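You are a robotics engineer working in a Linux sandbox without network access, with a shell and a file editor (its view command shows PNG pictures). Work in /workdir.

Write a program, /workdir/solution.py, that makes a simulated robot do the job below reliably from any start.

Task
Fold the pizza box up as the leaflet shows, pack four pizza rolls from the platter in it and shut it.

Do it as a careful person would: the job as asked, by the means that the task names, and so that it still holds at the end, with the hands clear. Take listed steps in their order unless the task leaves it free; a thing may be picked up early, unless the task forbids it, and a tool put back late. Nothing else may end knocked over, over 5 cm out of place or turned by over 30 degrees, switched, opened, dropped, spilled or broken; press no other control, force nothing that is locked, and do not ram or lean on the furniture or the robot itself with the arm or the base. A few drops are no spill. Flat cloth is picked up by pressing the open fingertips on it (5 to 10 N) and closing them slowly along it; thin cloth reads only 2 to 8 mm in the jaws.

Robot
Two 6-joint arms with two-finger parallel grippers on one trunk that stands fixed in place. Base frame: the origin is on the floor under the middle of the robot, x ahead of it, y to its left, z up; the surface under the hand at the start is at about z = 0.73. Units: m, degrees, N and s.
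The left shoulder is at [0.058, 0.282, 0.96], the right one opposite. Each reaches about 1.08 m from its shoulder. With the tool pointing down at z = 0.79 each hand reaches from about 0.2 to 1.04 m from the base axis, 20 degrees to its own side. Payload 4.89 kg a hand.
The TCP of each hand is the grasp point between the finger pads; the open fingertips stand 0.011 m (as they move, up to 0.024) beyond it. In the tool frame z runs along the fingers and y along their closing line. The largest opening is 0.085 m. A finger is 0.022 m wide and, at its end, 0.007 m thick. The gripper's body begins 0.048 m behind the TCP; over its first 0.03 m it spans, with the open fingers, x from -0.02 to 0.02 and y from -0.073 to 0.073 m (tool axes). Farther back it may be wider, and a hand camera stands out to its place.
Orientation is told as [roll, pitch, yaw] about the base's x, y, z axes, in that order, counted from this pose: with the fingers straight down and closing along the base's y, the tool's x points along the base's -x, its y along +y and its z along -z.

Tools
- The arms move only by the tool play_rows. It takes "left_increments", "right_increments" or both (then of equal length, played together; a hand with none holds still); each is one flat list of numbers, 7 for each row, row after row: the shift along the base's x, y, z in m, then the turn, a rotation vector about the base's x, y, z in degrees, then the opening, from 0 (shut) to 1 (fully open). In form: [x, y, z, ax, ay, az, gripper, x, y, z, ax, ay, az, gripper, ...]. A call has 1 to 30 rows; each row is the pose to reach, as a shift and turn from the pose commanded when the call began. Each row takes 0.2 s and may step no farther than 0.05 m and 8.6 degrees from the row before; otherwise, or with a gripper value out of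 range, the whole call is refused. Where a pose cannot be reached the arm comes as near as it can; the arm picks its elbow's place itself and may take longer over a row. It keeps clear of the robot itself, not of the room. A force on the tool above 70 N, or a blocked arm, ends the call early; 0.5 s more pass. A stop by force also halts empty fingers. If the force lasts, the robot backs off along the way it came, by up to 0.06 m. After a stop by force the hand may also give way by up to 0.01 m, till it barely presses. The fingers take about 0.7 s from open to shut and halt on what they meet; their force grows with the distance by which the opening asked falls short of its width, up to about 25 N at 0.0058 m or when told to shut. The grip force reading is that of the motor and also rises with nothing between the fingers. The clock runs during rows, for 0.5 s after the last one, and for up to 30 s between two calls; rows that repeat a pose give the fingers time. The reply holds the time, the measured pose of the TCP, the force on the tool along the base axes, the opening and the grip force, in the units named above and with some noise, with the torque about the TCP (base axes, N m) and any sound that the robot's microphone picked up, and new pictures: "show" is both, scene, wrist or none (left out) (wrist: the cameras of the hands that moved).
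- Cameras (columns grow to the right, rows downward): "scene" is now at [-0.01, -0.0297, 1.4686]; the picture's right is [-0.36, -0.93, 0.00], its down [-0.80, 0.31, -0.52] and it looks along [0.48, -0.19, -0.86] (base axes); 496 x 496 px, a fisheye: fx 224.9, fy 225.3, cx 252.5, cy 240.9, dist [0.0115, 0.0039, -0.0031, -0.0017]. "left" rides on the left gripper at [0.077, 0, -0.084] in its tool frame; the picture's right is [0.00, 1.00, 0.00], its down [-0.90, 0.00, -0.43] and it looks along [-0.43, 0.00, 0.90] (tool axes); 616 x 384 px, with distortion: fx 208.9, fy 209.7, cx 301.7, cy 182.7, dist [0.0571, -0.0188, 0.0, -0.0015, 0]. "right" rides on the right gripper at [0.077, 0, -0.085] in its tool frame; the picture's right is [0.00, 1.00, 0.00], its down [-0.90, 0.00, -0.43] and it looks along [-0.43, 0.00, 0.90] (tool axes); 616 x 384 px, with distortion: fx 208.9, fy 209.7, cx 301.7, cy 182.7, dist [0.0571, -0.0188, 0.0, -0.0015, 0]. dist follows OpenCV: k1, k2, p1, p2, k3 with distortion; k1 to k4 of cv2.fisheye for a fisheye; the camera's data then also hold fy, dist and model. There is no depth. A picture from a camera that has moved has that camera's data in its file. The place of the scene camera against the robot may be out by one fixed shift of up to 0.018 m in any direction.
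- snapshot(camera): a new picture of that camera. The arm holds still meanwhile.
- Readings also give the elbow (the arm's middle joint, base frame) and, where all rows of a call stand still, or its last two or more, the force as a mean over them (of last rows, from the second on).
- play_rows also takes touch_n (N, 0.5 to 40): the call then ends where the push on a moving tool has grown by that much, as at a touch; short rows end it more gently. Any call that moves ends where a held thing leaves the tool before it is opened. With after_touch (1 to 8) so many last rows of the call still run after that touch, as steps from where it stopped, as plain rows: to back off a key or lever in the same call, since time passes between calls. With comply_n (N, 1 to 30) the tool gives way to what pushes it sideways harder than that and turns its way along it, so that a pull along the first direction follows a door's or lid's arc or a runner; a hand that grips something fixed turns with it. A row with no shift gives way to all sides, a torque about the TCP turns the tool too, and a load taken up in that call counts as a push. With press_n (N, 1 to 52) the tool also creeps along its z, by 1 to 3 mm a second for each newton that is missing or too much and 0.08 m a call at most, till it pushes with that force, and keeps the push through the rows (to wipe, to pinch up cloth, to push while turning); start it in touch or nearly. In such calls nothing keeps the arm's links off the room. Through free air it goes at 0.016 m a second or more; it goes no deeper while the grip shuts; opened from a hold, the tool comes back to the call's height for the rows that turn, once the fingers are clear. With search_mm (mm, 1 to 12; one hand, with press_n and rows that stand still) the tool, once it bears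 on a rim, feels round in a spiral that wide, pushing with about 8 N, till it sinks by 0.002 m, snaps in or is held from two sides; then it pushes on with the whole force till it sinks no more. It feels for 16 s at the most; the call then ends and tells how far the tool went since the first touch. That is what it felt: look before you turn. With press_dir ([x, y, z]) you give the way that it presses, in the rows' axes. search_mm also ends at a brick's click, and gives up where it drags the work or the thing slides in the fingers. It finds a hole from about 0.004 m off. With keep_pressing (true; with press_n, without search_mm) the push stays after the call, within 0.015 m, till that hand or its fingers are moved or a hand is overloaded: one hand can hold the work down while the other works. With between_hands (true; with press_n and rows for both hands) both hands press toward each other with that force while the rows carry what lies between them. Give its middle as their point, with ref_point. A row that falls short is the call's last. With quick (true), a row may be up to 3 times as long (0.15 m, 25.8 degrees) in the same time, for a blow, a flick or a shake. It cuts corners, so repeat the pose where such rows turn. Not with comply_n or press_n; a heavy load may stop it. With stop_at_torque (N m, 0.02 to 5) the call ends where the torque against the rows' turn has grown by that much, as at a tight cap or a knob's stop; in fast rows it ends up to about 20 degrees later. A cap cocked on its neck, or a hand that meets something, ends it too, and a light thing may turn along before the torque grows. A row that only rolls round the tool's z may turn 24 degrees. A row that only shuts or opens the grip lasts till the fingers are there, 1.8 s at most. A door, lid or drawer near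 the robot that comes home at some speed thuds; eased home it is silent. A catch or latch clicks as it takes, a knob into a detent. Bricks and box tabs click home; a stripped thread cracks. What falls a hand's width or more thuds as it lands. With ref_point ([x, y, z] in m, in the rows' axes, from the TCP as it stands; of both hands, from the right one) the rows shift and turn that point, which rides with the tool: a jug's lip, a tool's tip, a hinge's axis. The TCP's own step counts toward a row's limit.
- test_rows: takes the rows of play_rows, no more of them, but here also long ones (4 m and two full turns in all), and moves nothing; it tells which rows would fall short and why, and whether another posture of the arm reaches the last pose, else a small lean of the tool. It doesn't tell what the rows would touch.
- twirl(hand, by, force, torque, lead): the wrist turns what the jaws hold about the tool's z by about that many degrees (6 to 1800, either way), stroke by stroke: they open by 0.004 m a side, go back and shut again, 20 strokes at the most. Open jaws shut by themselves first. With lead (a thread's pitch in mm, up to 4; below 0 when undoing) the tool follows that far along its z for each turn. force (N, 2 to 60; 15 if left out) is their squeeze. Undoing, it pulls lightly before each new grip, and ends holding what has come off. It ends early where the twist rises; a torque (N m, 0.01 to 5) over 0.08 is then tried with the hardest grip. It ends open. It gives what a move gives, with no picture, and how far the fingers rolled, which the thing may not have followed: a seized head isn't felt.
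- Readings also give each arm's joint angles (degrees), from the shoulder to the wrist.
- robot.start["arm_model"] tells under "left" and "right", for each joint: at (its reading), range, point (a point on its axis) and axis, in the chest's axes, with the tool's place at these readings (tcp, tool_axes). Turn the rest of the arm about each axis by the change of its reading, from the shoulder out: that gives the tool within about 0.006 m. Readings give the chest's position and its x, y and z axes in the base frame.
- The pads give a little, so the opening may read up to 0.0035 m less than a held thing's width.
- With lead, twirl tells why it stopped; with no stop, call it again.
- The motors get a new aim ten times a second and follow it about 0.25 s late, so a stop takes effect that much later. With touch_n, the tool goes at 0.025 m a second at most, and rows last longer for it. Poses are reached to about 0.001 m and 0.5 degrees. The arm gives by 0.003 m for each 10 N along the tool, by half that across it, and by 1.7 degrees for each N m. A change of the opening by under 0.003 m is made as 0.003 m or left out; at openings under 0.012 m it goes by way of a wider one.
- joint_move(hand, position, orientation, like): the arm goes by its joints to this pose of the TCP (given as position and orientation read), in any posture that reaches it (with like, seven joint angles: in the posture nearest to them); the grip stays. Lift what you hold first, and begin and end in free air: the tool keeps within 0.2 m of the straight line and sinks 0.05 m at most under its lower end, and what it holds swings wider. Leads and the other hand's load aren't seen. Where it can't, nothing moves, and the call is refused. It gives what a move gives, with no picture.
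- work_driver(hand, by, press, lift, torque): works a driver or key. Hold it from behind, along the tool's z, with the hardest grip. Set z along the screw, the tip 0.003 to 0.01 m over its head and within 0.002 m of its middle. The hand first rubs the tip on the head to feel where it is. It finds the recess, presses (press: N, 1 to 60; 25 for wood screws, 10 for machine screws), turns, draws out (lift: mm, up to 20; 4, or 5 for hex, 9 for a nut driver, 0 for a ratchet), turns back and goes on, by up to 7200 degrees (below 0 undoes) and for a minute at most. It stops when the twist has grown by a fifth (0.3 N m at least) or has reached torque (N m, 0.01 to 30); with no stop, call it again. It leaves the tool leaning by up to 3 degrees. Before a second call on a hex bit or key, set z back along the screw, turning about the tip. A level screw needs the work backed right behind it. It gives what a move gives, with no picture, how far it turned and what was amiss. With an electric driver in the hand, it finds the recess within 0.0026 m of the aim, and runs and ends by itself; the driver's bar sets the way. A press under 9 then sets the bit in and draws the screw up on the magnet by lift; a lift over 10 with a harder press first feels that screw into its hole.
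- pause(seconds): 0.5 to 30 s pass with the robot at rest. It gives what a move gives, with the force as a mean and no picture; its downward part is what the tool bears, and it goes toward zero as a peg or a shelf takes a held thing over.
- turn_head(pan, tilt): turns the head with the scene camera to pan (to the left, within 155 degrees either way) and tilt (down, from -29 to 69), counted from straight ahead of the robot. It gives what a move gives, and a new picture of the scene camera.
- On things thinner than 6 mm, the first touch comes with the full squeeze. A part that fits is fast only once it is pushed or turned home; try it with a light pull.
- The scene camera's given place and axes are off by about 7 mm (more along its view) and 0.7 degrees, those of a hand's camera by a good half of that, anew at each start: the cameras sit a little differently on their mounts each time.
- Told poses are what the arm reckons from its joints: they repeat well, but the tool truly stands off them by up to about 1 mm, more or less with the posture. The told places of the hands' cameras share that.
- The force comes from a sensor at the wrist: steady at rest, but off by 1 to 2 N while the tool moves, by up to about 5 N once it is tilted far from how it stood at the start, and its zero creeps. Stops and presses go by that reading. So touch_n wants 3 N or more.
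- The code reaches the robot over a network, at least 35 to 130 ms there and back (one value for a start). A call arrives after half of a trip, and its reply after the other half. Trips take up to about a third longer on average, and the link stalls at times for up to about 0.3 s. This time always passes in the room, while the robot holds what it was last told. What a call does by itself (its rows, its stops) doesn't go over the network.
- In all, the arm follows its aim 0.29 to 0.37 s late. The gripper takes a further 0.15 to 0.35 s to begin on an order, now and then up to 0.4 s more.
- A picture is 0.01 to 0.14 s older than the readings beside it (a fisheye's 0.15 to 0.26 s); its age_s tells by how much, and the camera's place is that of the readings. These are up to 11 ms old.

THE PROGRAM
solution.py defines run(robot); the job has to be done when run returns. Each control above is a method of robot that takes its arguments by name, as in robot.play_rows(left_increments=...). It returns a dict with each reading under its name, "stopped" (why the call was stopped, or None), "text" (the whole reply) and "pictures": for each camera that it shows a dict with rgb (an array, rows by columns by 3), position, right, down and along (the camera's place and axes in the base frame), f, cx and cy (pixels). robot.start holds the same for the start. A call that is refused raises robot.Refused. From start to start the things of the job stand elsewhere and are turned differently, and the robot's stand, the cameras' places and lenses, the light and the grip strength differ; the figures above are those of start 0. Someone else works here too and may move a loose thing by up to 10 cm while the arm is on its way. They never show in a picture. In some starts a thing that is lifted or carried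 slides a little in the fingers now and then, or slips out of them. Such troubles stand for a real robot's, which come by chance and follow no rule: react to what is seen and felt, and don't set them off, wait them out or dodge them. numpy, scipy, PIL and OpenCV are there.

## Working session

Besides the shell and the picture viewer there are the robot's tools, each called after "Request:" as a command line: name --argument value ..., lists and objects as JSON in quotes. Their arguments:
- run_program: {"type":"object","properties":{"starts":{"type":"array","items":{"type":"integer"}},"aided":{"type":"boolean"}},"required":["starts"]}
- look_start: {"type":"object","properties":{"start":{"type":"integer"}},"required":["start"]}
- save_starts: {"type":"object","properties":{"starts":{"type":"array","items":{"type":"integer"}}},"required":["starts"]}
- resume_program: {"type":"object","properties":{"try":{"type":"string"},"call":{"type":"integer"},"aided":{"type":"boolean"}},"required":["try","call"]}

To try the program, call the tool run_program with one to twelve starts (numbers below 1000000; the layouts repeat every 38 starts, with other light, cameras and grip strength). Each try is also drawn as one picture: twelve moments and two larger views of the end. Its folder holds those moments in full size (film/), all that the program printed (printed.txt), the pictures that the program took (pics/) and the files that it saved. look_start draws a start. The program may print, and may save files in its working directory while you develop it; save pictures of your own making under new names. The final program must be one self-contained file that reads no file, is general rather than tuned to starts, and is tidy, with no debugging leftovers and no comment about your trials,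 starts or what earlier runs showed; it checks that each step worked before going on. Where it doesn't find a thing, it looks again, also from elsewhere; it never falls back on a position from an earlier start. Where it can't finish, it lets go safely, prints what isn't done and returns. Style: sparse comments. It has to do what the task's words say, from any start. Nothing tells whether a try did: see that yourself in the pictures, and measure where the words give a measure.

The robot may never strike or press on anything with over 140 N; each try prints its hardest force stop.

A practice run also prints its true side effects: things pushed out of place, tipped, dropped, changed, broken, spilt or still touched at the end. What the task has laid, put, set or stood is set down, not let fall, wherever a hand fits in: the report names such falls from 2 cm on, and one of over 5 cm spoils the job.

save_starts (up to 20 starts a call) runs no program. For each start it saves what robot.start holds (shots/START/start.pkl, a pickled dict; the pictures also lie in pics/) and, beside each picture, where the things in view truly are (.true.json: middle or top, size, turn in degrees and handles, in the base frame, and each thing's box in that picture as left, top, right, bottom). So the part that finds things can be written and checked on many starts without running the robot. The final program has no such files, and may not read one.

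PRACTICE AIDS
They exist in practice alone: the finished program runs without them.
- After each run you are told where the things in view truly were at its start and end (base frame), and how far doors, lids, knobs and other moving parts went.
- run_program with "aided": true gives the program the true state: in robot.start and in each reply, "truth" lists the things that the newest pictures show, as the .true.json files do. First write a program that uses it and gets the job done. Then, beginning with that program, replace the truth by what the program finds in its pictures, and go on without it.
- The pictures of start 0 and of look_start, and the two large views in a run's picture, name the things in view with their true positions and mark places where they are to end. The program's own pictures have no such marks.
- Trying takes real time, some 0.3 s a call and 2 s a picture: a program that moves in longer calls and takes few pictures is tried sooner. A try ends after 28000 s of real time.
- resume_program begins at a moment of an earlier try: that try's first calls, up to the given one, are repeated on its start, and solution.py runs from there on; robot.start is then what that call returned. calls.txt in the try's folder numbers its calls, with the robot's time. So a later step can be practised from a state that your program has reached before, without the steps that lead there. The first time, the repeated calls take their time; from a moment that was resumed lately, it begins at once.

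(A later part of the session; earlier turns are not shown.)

```bash
cd /workdir; cat > cam.py <<'EOF'
import numpy as np, cv2, pickle, json
def project(p, P):
    P=np.atleast_2d(P)-np.array(p['position'])
    X=np.stack([P@np.array(p['right']),P@np.array(p['down']),P@np.array(p['along'])],-1)
    d=np.array(p['dist'])
    if p['model']=='fisheye':
        r=np.hypot(X[...,0],X[...,1])+1e-12; th=np.arctan2(r,X[...,2])
        t=th*(1+d[0]*th**2+d[1]*th**4+d[2]*th**6+d[3]*th**8)
        x=X[...,0]*t/r; y=X[...,1]*t/r
    else:
        z=np.maximum(X[...,2],1e-6); a=X[...,0]/z; b=X[...,1]/z; r2=np.minimum(a*a+b*b,4.0)
        k=1+d[0]*r2+d[1]*r2**2+d[4]*r2**3
        x=a*k+2*d[2]*a*b+d[3]*(r2+2*a*a); y=b*k+d[2]*(r2+2*b*b)+2*d[3]*a*b
    return np.stack([p['cx']+p['f']*x,p['cy']+p['fy']*y],-1)
def ortho(p,c,yaw,w,h,res,z=0.733):
    a=np.radians(yaw); u=np.array([np.cos(a),np.sin(a),0]); v=np.array([-np.sin(a),np.cos(a),0])
    X,Y=np.meshgrid((np.arange(int(w/res))-int(w/res)/2)*res,-(np.arange(int(h/res))-int(h/res)/2)*res)
    P=np.array([c[0],c[1],z])+X[...,None]*u+Y[...,None]*v
    q=project(p,P).astype(np.float32)
    return cv2.remap(p['rgb'],q[...,0],q[...,1],cv2.INTER_CUBIC)
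def start(s): return pickle.load(open(f'/workdir/shots/{s}/start.pkl','rb'))
def truth(s):
    seen={}
    for c in ['scene','left','right']:
        for t in json.load(open(f'/workdir/shots/{s}/pics/000_{c}.true.json'))['things']:
            seen[t['name'] if t['name']!='pizza roll' else 'roll%s'%t['centre']]=t
    return seen
def load(path):
    from PIL import Image
    p=json.load(open(path.replace('.png','.json'))); p['rgb']=np.array(Image.open(path).convert('RGB')); return p
EOF
python3 -c "
from cam import *
from PIL import Image
ims=[]
for s in range(38):
    im=ortho(start(s)['pictures']['scene'],(0.7,0.1),-90,1.6,1.3,0.005,0.73)
    im=np.ascontiguousarray(im)
    cv2.putText(im,str(s),(5,20),0,0.7,(255,255,0),2)
    for x in np.arange(0.2,1.3,0.2):
        for y in np.arange(-0.6,0.81,0.2):
            cv2.circle(im,(int(160-(y-0.1)/0.005),int(130-(x-0.7)/0.005)),1,(0,255,0) if abs(y)>1e-6 else (255,0,0),-1)
    ims.append(im)
ims+= [ims[0]*0]*4
Image.fromarray(np.vstack([np.hstack(ims[i*6:i*6+6]) for i in range(7)])).save('tmp/a.png')
"
```

```text
(no output)
```

View /workdir/tmp/a.png

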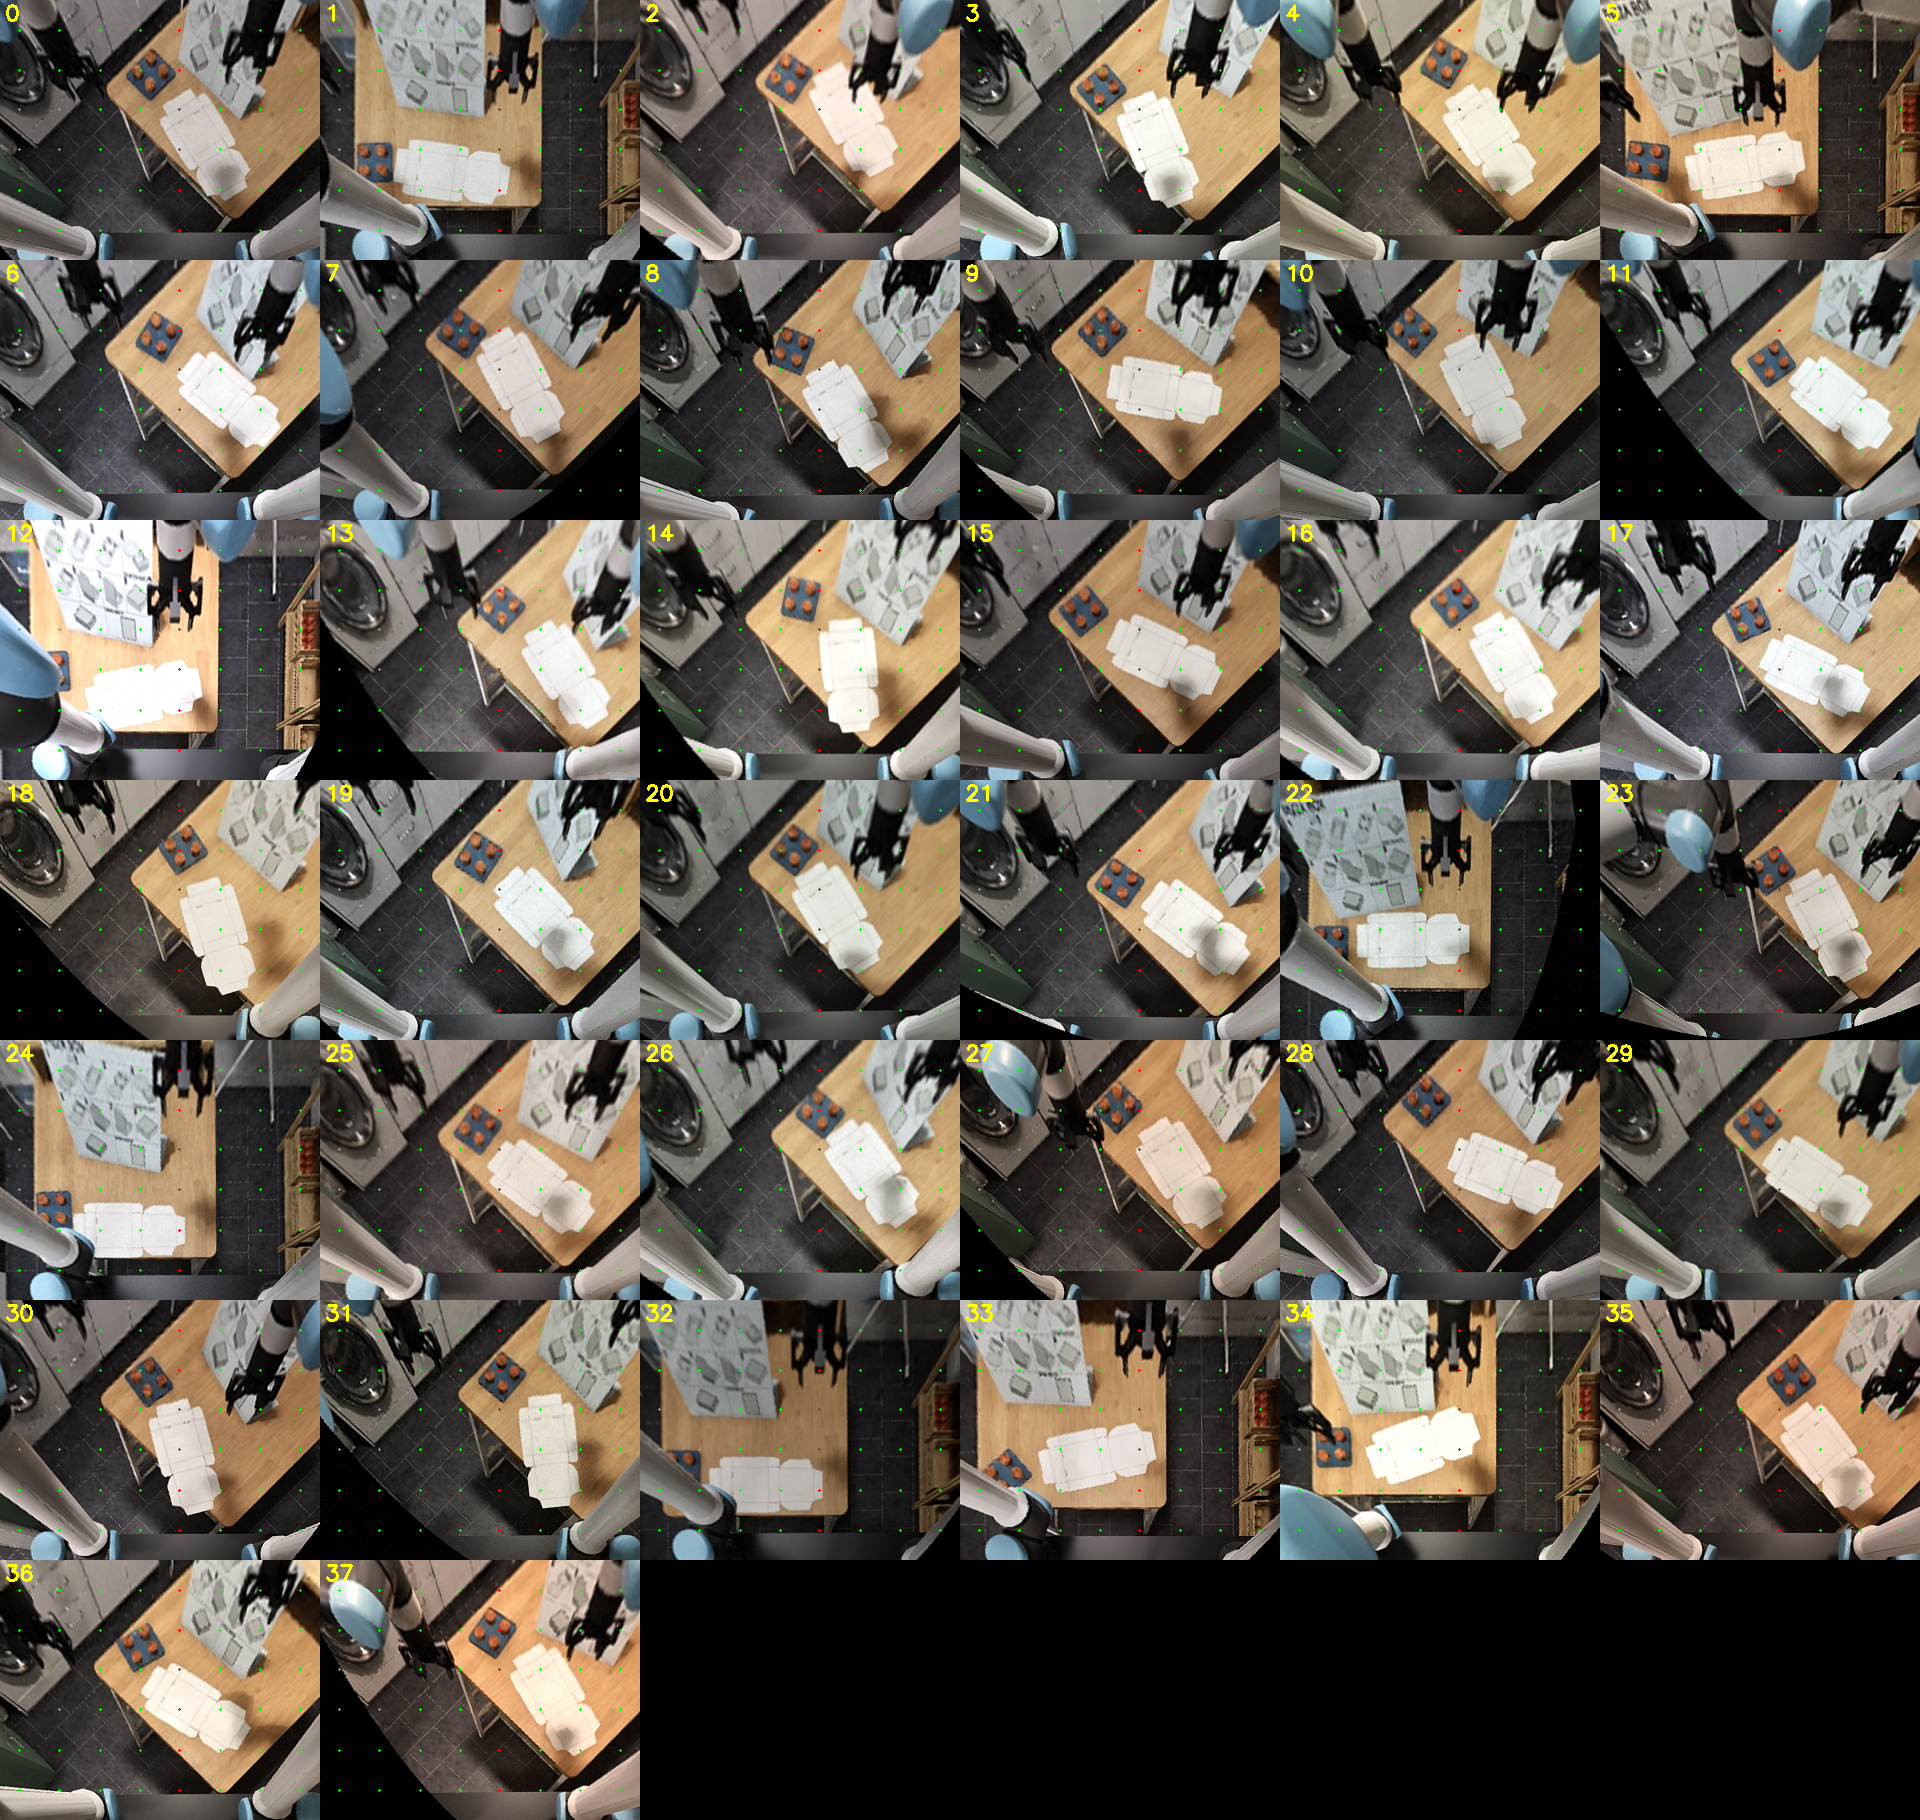

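```bash
cd /workdir; cat > lib0.py <<'EOF'
import numpy as np, cv2
from scipy.spatial.transform import Rotation as Rot, Slerp
R0=np.diag([-1.,1.,-1.])
def rpy(o): return Rot.from_euler('xyz',o,degrees=True).as_matrix()@R0
def torpy(R): return Rot.from_matrix(R@R0).as_euler('xyz',degrees=True)
class Bot:
    def __init__(s,robot):
        s.r=robot; s.last=robot.start; s.p={}; s.R={}; s.g={}
        for h in ('left','right'):
            s.sync(h); s.g[h]=min(1,s.last[h+'_finger_gap']/0.085)
    def sync(s,h):
        s.p[h]=np.array(s.last[h+'_position'],float); s.R[h]=rpy(s.last[h+'_orientation'])
    def go(s,h,p=None,R=None,g=None,v=0.045,w=8,show=None,**kw):
        p=s.p[h] if p is None else np.array(p,float); R=s.R[h] if R is None else R; g=s.g[h] if g is None else g
        rv=Rot.from_matrix(R@s.R[h].T).as_rotvec(degrees=True); d=p-s.p[h]
        n=int(max(1,np.ceil(np.linalg.norm(d)/v),np.ceil(np.linalg.norm(rv)/w)))
        k=int(np.ceil(n/30)); m=int(np.ceil(n/k))
        for j in range(k):
            rows=[]
            for i in range(1,m+1): rows+=list(d/k*i/m)+list(rv/k*i/m)+[g]
            a={h+'_increments':[float(x) for x in rows]}
            if show and j==k-1: a['show']=show
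            s.last=s.r.play_rows(**a,**kw)
        s.p[h]=p; s.R[h]=R; s.g[h]=g
        if s.last['stopped']: print('STOP',s.last['stopped']); s.sync(h)
        return s.last
EOF
cat lib0.py > solution.py; cat >> solution.py <<'EOF'
def run(robot):
    b=Bot(robot)
    print(robot.start.keys(), [m for m in dir(robot) if not m.startswith('_')])
    r=b.go('left',[0.49,0.332,0.88],rpy([0,10,0]),show='wrist'); print(r['text'])
    r=b.go('left',[0.52,0.18,0.88],rpy([0,10,0]),show='wrist')
    r=b.go('left',[0.52,0.47,0.88],rpy([0,10,0]),show='wrist')
    r=b.go('left',[0.50,0.10,0.88],rpy([0,10,0]),show='wrist')
    r=b.go('left',[0.66,0.3,1.08],rpy([0,-70,0]),show='both'); print(r['text'])
    for y in (0.42,0.3,0.18):
        for z in (1.08,0.97):
            r=b.go('left',[0.74 if z>1 else 0.70,y,z],rpy([0,-70,0]),show='wrist')
    print(r['text']); print(r.keys())
EOF
```

```text
(no output)
```

Request:
run_program --starts '[1]' --aided true

```text
start 1: the program ran to its end; ended at 20 s after 11 calls; force stops 0; side effects: none; picture: runs/003_start1/film.png
truly, at the start (base frame, m): pizza box middle [0.491, 0.332, 0.731], turned 172.0 degrees; pizza roll middle [0.573, 0.671, 0.745], turned -129.0 degrees; pizza box inside top [0.491, 0.33, 0.733], turned 172.0 degrees; pizza roll middle [0.481, 0.669, 0.745], turned 91.0 degrees; pizza roll middle [0.483, 0.585, 0.745], turned 161.0 degrees; pizza roll middle [0.575, 0.587, 0.745], turned -59.0 degrees; pizza box left lid wing middle [0.56, 0.087, 0.731], turned to 0.0 degrees (shut 90.0, open 0.0); pizza box lid flap middle [0.444, -0.002, 0.731], turned to 0.0 degrees (shut 90.0, open 0.0); pizza box lid middle [0.459, 0.105, 0.731], turned to 0.0 degrees (shut 90.0, open 0.0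); pizza box left back ear middle [0.586, 0.2, 0.731], turned to 0.0 degrees (shut 90.0, open 0.0); pizza box inner wall middle [0.516, 0.505, 0.731], turned to 0.0 degrees (shut 90.0, open 0.0); pizza box wall top middle [0.512, 0.476, 0.731], turned to -0.0 degrees (shut 90.0, open 0.0); pizza box front wall middle [0.508, 0.448, 0.731], turned to -0.0 degrees (shut 90.0, open 0.0); platter middle [0.528, 0.628, 0.735], turned -89.0 degrees; pizza box back wall middle [0.475, 0.216, 0.731], turned to -0.0 degrees (shut 90.0, open 0.0); pizza box right lid wing middle [0.358, 0.116, 0.731], turned to 0.0 degrees (shut 90.0, open 0.0)
truly, at the end (base frame, m): pizza box middle [0.491, 0.332, 0.731], turned 172.0 degrees; pizza box inside top [0.491, 0.33, 0.733], turned 172.0 degrees; pizza box leaflet middle [0.873, 0.295, 0.863], turned -98.0 degrees; pizza box left lid wing middle [0.56, 0.087, 0.731], turned to 0.0 degrees (shut 90.0, open 0.0); pizza box left back ear middle [0.586, 0.2, 0.731], turned to 0.0 degrees (shut 90.0, open 0.0); pizza box lid flap middle [0.444, -0.002, 0.731], turned to 0.0 degrees (shut 90.0, open 0.0); pizza box lid middle [0.459, 0.105, 0.731], turned to 0.0 degrees (shut 90.0, open 0.0); pizza box left side middle [0.602, 0.316, 0.731], turned to 0.0 degrees (shut 90.0, open 0.0); pizza box back wall middle [0.475, 0.216, 0.731], turned to -0.0 degrees (shut 90.0, open 0.0); pizza box right lid wing middle [0.358, 0.116, 0.731], turned to 0.0 degrees (shut 90.0, open 0.0); pizza box left front ear middle [0.619, 0.432, 0.731], turned to -0.0 degrees (shut 90.0, open 0.0); pizza box right back ear middle [0.364, 0.232, 0.731], turned to 0.0 degrees (shut 90.0, open 0.0); pizza box front wall middle [0.508, 0.448, 0.731], turned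 to -0.0 degrees (shut 90.0, open 0.0); pizza box wall top middle [0.512, 0.476, 0.731], turned to -0.0 degrees (shut 90.0, open 0.0); pizza box right side middle [0.38, 0.347, 0.731], turned to 0.0 degrees (shut 90.0, open 0.0); pizza box inner wall middle [0.516, 0.505, 0.731], turned to 0.0 degrees (shut 90.0, open 0.0)
truly, parts that move: pizza box left lid wing turns from 90 (shut) to 0 (open) degrees: 0 at the start, 0 to 0 on the way, 0 at the end; pizza box lid flap turns from 90 (shut) to 0 (open) degrees: 0 at the start, 0 to 0 on the way, 0 at the end; pizza box lid turns from 90 (shut) to 0 (open) degrees: 0 at the start, 0 to 0 on the way, 0 at the end; pizza box left back ear turns from 90 (shut) to 0 (open) degrees: 0 at the start, 0 to 0 on the way, 0 at the end; pizza box inner wall turns from 90 (shut) to 0 (open) degrees: 0 at the start, 0 to 0 on the way, 0 at the end; pizza box wall top turns from 90 (shut) to 0 (open) degrees: -0 at the start, -0 to -0 on the way, -0 at the end; pizza box front wall turns from 90 (shut) to 0 (open) degrees: -0 at the start, -0 to -0 on the way, -0 at the end; pizza box back wall turns from 90 (shut) to 0 (open) degrees: -0 at the start, -0 to -0 on the way, -0 at the end
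ce: [-0.7, -0.3, 0.4]
right_wrist_torque: [0.02, -0.1, 0.01]
right_finger_gap: 0.0851
right_finger_force: 0.1
right_joint angles: [28.2, 24.0, 0.0, 86.3, 110.3, 90.0, 28.2]
right_elbow: [0.209, -0.332, 1.348]
left joints allow a turn about the tool's z of: [170.0, -180.0]
chest position: [-0.0, -0.0001, 0.96]
chest axes: [[1.0, -0.0001, -0.0001], [0.0001, 1.0, 0.0001], [0.0001, -0.0001, 1.0]]
head pan, tilt: [33.8, 57.4]
t: 11.2
left_position: [0.6595, 0.3055, 1.0799]
left_orientation: [0.6, -69.9, -0.7]
left_wrist_force: [-2.1, 1.9, 0.2]
left_wrist_torque: [0.02, -0.01, -0.22]
left_finger_gap: 0.0851
left_finger_force: 0.1
left_joint angles: [-3.0, 11.8, 0.0, 129.7, 211.3, 87.2, -1.3]
left_elbow: [0.1468, 0.4182, 1.3759]
right_position: [0.561, 0.0012, 0.9706]
right_orientation: [0.0, 0.0, 0.0]
right_wrist_force: [-0.3, 0.4, -0.7]
right_wrist_torque: [-0.08, -0.06, -0.01]
right_finger_gap: 0.0851
right_finger_force: 0.1
right_joint angles: [28.2, 24.0, 0.0, 86.3, 110.3, 90.0, 28.2]
right_elbow: [0.209, -0.332, 1.348]
left joints allow a turn about the tool's z of: [170.0, -170.0]
chest position: [-0.0001, -0.0, 0.96]
chest axes: [[1.0, 0.0, 0.0], [0.0, 1.0, 0.0], [0.0, 0.0, 1.0]]
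head pan, tilt: [33.8, 57.4]
t: 19.8
left_position: [0.6999, 0.1849, 0.9697]
left_orientation: [-0.6, -70.2, 0.5]
left_wrist_force: [-2.4, 1.8, 1.6]
left_wrist_torque: [0.03, 0.15, -0.2]
left_finger_gap: 0.0851
left_finger_force: 0.1
left_joint angles: [13.2, 35.0, 0.0, 118.3, 223.0, 102.3, 4.7]
left_elbow: [0.2961, 0.357, 1.308]
right_position: [0.561, 0.0011, 0.9706]
right_orientation: [0.0, 0.0, 0.0]
right_wrist_force: [-0.2, -0.2, -0.4]
right_wrist_torque: [0.01, -0.03, -0.01]
right_finger_gap: 0.0851
right_finger_force: 0.1
right_joint angles: [28.2, 24.0, 0.0, 86.3, 110.3, 90.0, 28.2]
right_elbow: [0.209, -0.332, 1.348]
left joints allow a turn about the tool's z of: [180.0, -170.0]
chest position: [-0.0001, -0.0, 0.96]
chest axes: [[1.0, 0.0, 0.0], [0.0, 1.0, 0.0], [0.0, 0.0, 1.0]]
head pan, tilt: [33.8, 57.4]
dict_keys(['stopped', 'text', 't', 'left_position', 'left_orientation', 'left_wrist_force', 'left_wrist_torque', 'left_finger_gap', 'left_finger_force', 'left_joint angles', 'left_elbow', 'right_position', 'right_orientation', 'right_wrist_force', 'right_wrist_torque', 'right_finger_gap', 'right_finger_force', 'right_joint angles', 'right_elbow', "left joints allow a turn about the tool's z of", 'chest position', 'chest axes', 'head pan, tilt', 'truth', 'pictures'])
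```

```bash
cd /workdir; ls runs/003_start1 runs/003_start1/*; head -5 runs/003_start1/printed.txt; cat runs/003_start1/calls.txt | cut -c1-200; python3 -c "
from PIL import Image
import glob
f=sorted(glob.glob('runs/003_start1/pics/*left.png')); print(f)
W=Image.new('RGB',(616*3,384*4))
for i,x in enumerate(f): W.paste(Image.open(x).rotate(180),(616*(i%3),384*(i//3)))
W.save('tmp/a.png')"
```

```text
runs/003_start1/calls.txt
runs/003_start1/film.png
runs/003_start1/printed.txt
runs/003_start1/solution.py

runs/003_start1:
calls.txt
film
film.png
pics
printed.txt
solution.py

runs/003_start1/film:
00_0s.png
01_0s.png
02_6s.png
03_6s.png
04_6s.png
05_11s.png
06_11s.png
07_17s.png
08_17s.png
09_17s.png
10_20s.png
11_20s.png

runs/003_start1/pics:
000_left.json
000_left.png
000_right.json
000_right.png
000_scene.json
000_scene.png
001_left.json
001_left.png
002_left.json
002_left.png
003_left.json
003_left.png
005_left.json
005_left.png
006_left.json
006_left.png
006_scene.json
006_scene.png
007_left.json
007_left.png
008_left.json
008_left.png
009_left.json
009_left.png
010_left.json
010_left.png
012_left.json
012_left.png
013_left.json
013_left.png
dict_keys(['stopped', 'text', 't', 'left_position', 'left_orientation', 'left_wrist_force', 'left_wrist_torque', 'left_finger_gap', 'left_finger_force', 'left_joint angles', 'left_elbow', 'right_position', 'right_orientation', 'right_wrist_force', 'right_wrist_torque', 'right_finger_gap', 'right_finger_force', 'right_joint angles', 'right_elbow', 'chest position', 'chest axes', 'head pan, tilt', 'truth', 'pictures', 'arm_model']) ['Refused', 'start']
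t: 1.9
left_position: [0.4894, 0.3317, 0.8795]
left_orientation: [0.1, 9.9, 0.1]
left_wrist_force: [-0.1, -0.1, 0.0]
1 1.9 s play_rows
2 3.5 s play_rows
3 5.7 s play_rows
4 8.3 s play_rows
5 11.2 s play_rows
6 12.7 s play_rows
7 14.1 s play_rows
8 15.6 s play_rows
9 16.9 s play_rows
10 18.5 s play_rows
11 19.8 s play_rows
['runs/003_start1/pics/000_left.png', 'runs/003_start1/pics/001_left.png', 'runs/003_start1/pics/002_left.png', 'runs/003_start1/pics/003_left.png', 'runs/003_start1/pics/005_left.png', 'runs/003_start1/pics/006_left.png', 'runs/003_start1/pics/007_left.png', 'runs/003_start1/pics/008_left.png', 'runs/003_start1/pics/009_left.png', 'runs/003_start1/pics/010_left.png', 'runs/003_start1/pics/012_left.png', 'runs/003_start1/pics/013_left.png']
```

View /workdir/tmp/a.png

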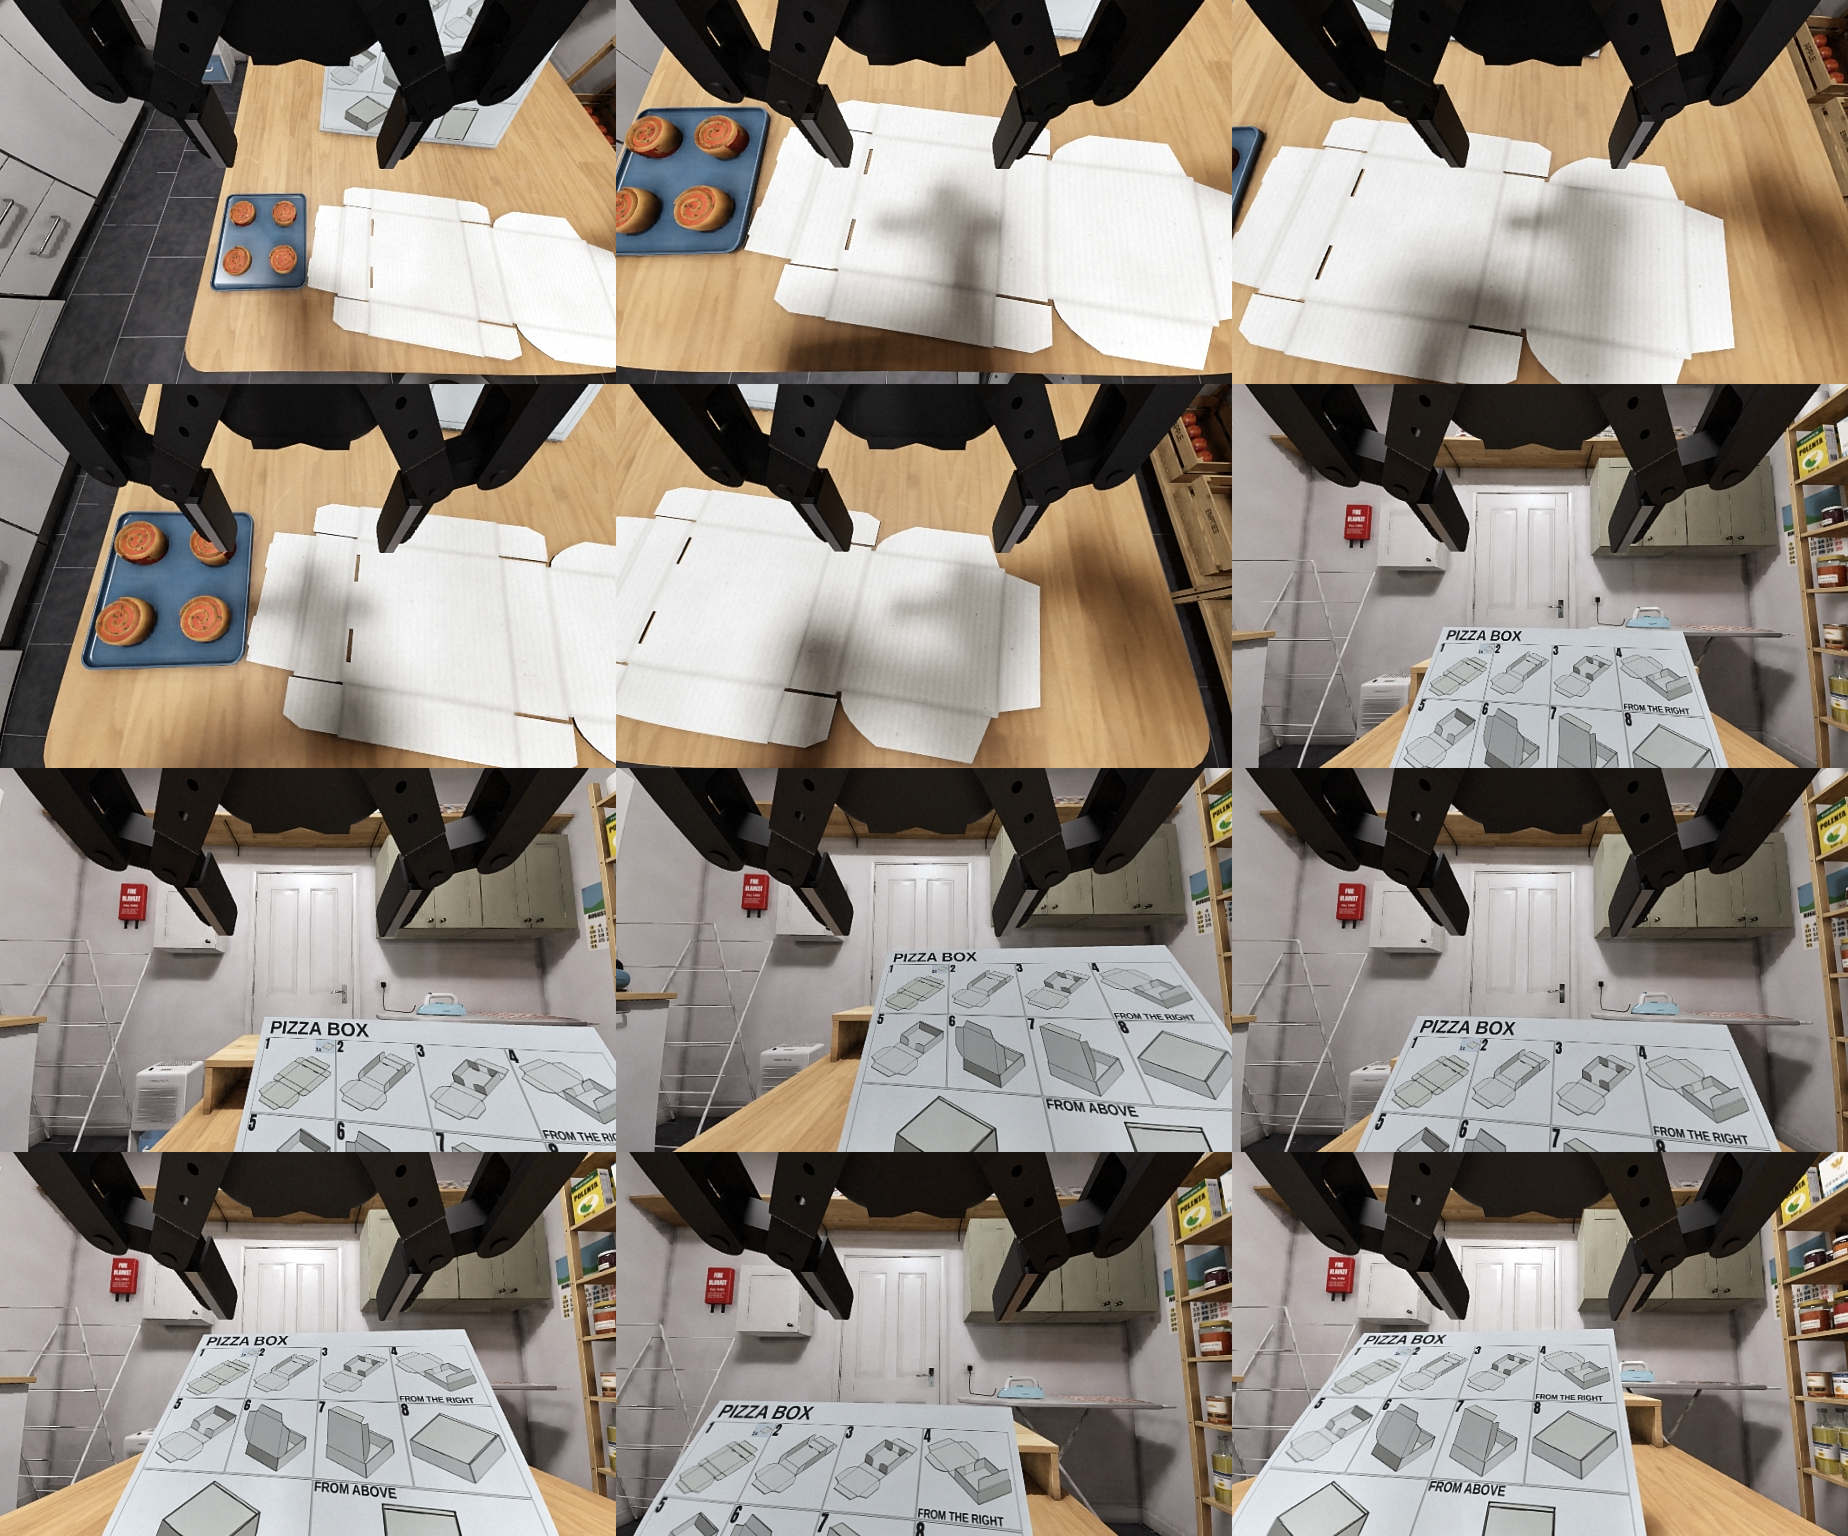

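View /workdir/runs/003_start1/film.png

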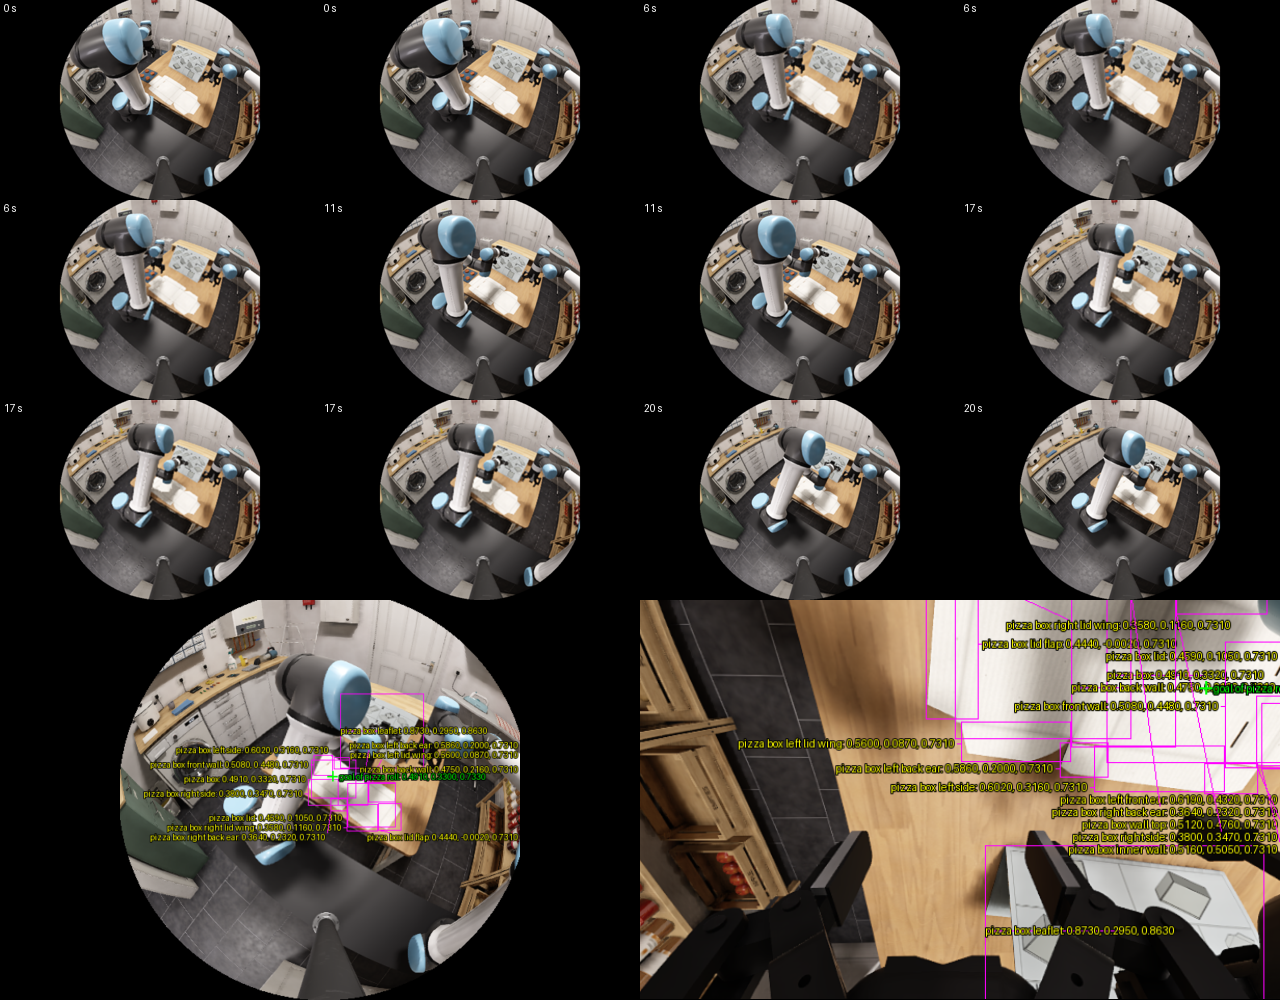

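```bash
cd /workdir; cat lib0.py > solution.py; cat >> solution.py <<'EOF'
def run(robot):
    b=Bot(robot)
    r=b.go('left',[0.66,0.3,1.0],rpy([0,-70,-8]),show='wrist')
    print([t for t in r['truth'] if 'leaflet' in t['name']] if isinstance(r['truth'],list) else r['truth'])
    c=np.array([0.873,0.295,0.863]); a=np.radians(-8); f=np.array([np.cos(a),np.sin(a),0]); l=np.array([-np.sin(a),np.cos(a),0]); Z=np.array([0,0,1.])
    le=np.radians(30); up=f*np.sin(le)+Z*np.cos(le); n=-f*np.cos(le)+Z*np.sin(le)
    R=rpy([0,-100,-8])
    for s in (0.085,0.0):
        for y in (0.145,0.05,-0.05,-0.145):
            cam=c+up*(s+0.01)+l*y+n*0.125
            b.go('left',cam-R@np.array([0.077,0,-0.084]),R,show='wrist')
    r=b.go('left',[0.66,0.3,1.0],rpy([0,-70,-8]))
    r=b.go('left',[0.72,0.3,0.93],rpy([0,-60,-8]),show='wrist')
EOF
```

```text
(no output)
```

Request:
run_program --starts '[1]' --aided true

```text
start 1: the program ran to its end; ended at 18 s after 11 calls; force stops 0; side effects: none; picture: runs/004_start1/film.png
truly, at the start (base frame, m): pizza box middle [0.491, 0.332, 0.731], turned 172.0 degrees; pizza roll middle [0.573, 0.671, 0.745], turned -129.0 degrees; pizza box inside top [0.491, 0.33, 0.733], turned 172.0 degrees; pizza roll middle [0.481, 0.669, 0.745], turned 91.0 degrees; pizza roll middle [0.483, 0.585, 0.745], turned 161.0 degrees; pizza roll middle [0.575, 0.587, 0.745], turned -59.0 degrees; pizza box left lid wing middle [0.56, 0.087, 0.731], turned to 0.0 degrees (shut 90.0, open 0.0); pizza box lid flap middle [0.444, -0.002, 0.731], turned to 0.0 degrees (shut 90.0, open 0.0); pizza box lid middle [0.459, 0.105, 0.731], turned to 0.0 degrees (shut 90.0, open 0.0); pizza box left back ear middle [0.586, 0.2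, 0.731], turned to 0.0 degrees (shut 90.0, open 0.0); pizza box inner wall middle [0.516, 0.505, 0.731], turned to 0.0 degrees (shut 90.0, open 0.0); pizza box wall top middle [0.512, 0.476, 0.731], turned to -0.0 degrees (shut 90.0, open 0.0); pizza box front wall middle [0.508, 0.448, 0.731], turned to -0.0 degrees (shut 90.0, open 0.0); platter middle [0.528, 0.628, 0.735], turned -89.0 degrees; pizza box back wall middle [0.475, 0.216, 0.731], turned to -0.0 degrees (shut 90.0, open 0.0); pizza box right lid wing middle [0.358, 0.116, 0.731], turned to 0.0 degrees (shut 90.0, open 0.0)
truly, at the end (base frame, m): pizza box middle [0.491, 0.332, 0.731], turned 172.0 degrees; pizza box inside top [0.491, 0.33, 0.733], turned 172.0 degrees; pizza box leaflet middle [0.873, 0.295, 0.863], turned -98.0 degrees; pizza box left side middle [0.602, 0.316, 0.731], turned to 0.0 degrees (shut 90.0, open 0.0); pizza box left lid wing middle [0.56, 0.087, 0.731], turned to 0.0 degrees (shut 90.0, open 0.0); pizza box left front ear middle [0.619, 0.432, 0.731], turned to -0.0 degrees (shut 90.0, open 0.0); pizza box left back ear middle [0.586, 0.2, 0.731], turned to 0.0 degrees (shut 90.0, open 0.0); pizza box lid flap middle [0.444, -0.002, 0.731], turned to 0.0 degrees (shut 90.0, open 0.0); pizza box lid middle [0.459, 0.105, 0.731], turned to 0.0 degrees (shut 90.0, open 0.0); pizza box front wall middle [0.508, 0.448, 0.731], turned to -0.0 degrees (shut 90.0, open 0.0); pizza box back wall middle [0.475, 0.216, 0.731], turned to -0.0 degrees (shut 90.0, open 0.0); pizza box right lid wing middle [0.358, 0.116, 0.731], turned to 0.0 degrees (shut 90.0, open 0.0); pizza box wall top middle [0.512, 0.476, 0.731], turned to -0.0 degrees (shut 90.0, open 0.0); pizza box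 inner wall middle [0.516, 0.505, 0.731], turned to 0.0 degrees (shut 90.0, open 0.0); pizza box right back ear middle [0.364, 0.232, 0.731], turned to 0.0 degrees (shut 90.0, open 0.0); pizza box right side middle [0.38, 0.347, 0.731], turned to 0.0 degrees (shut 90.0, open 0.0)
truly, parts that move: pizza box left lid wing turns from 90 (shut) to 0 (open) degrees: 0 at the start, 0 to 0 on the way, 0 at the end; pizza box lid flap turns from 90 (shut) to 0 (open) degrees: 0 at the start, 0 to 0 on the way, 0 at the end; pizza box lid turns from 90 (shut) to 0 (open) degrees: 0 at the start, 0 to 0 on the way, 0 at the end; pizza box left back ear turns from 90 (shut) to 0 (open) degrees: 0 at the start, 0 to 0 on the way, 0 at the end; pizza box inner wall turns from 90 (shut) to 0 (open) degrees: 0 at the start, 0 to 0 on the way, 0 at the end; pizza box wall top turns from 90 (shut) to 0 (open) degrees: -0 at the start, -0 to -0 on the way, -0 at the end; pizza box front wall turns from 90 (shut) to 0 (open) degrees: -0 at the start, -0 to -0 on the way, -0 at the end; pizza box back wall turns from 90 (shut) to 0 (open) degrees: -0 at the start, -0 to -0 on the way, -0 at the end
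[{'name': 'pizza box leaflet', 'centre': [0.873, 0.295, 0.863], 'size': [0.42, 0.193, 0.265], 'yaw': -98.0, 'tilt': 0, 'foot_top_z': [0.73, 0.995]}]
```

```bash
cd /workdir; python3 -c "
from PIL import Image
import glob
f=sorted(glob.glob('runs/004_start1/pics/*left.png'))[2:]; print(f)
W=Image.new('RGB',(640*3,600*3))
for i,x in enumerate(f): W.paste(Image.open(x).rotate(180).crop((154,84,474,384)).resize((640,600),Image.LANCZOS),(640*(i%3),600*(i//3)))
W.save('tmp/a.png')"
```

```text
['runs/004_start1/pics/002_left.png', 'runs/004_start1/pics/003_left.png', 'runs/004_start1/pics/005_left.png', 'runs/004_start1/pics/006_left.png', 'runs/004_start1/pics/007_left.png', 'runs/004_start1/pics/008_left.png', 'runs/004_start1/pics/010_left.png', 'runs/004_start1/pics/011_left.png', 'runs/004_start1/pics/013_left.png']
```

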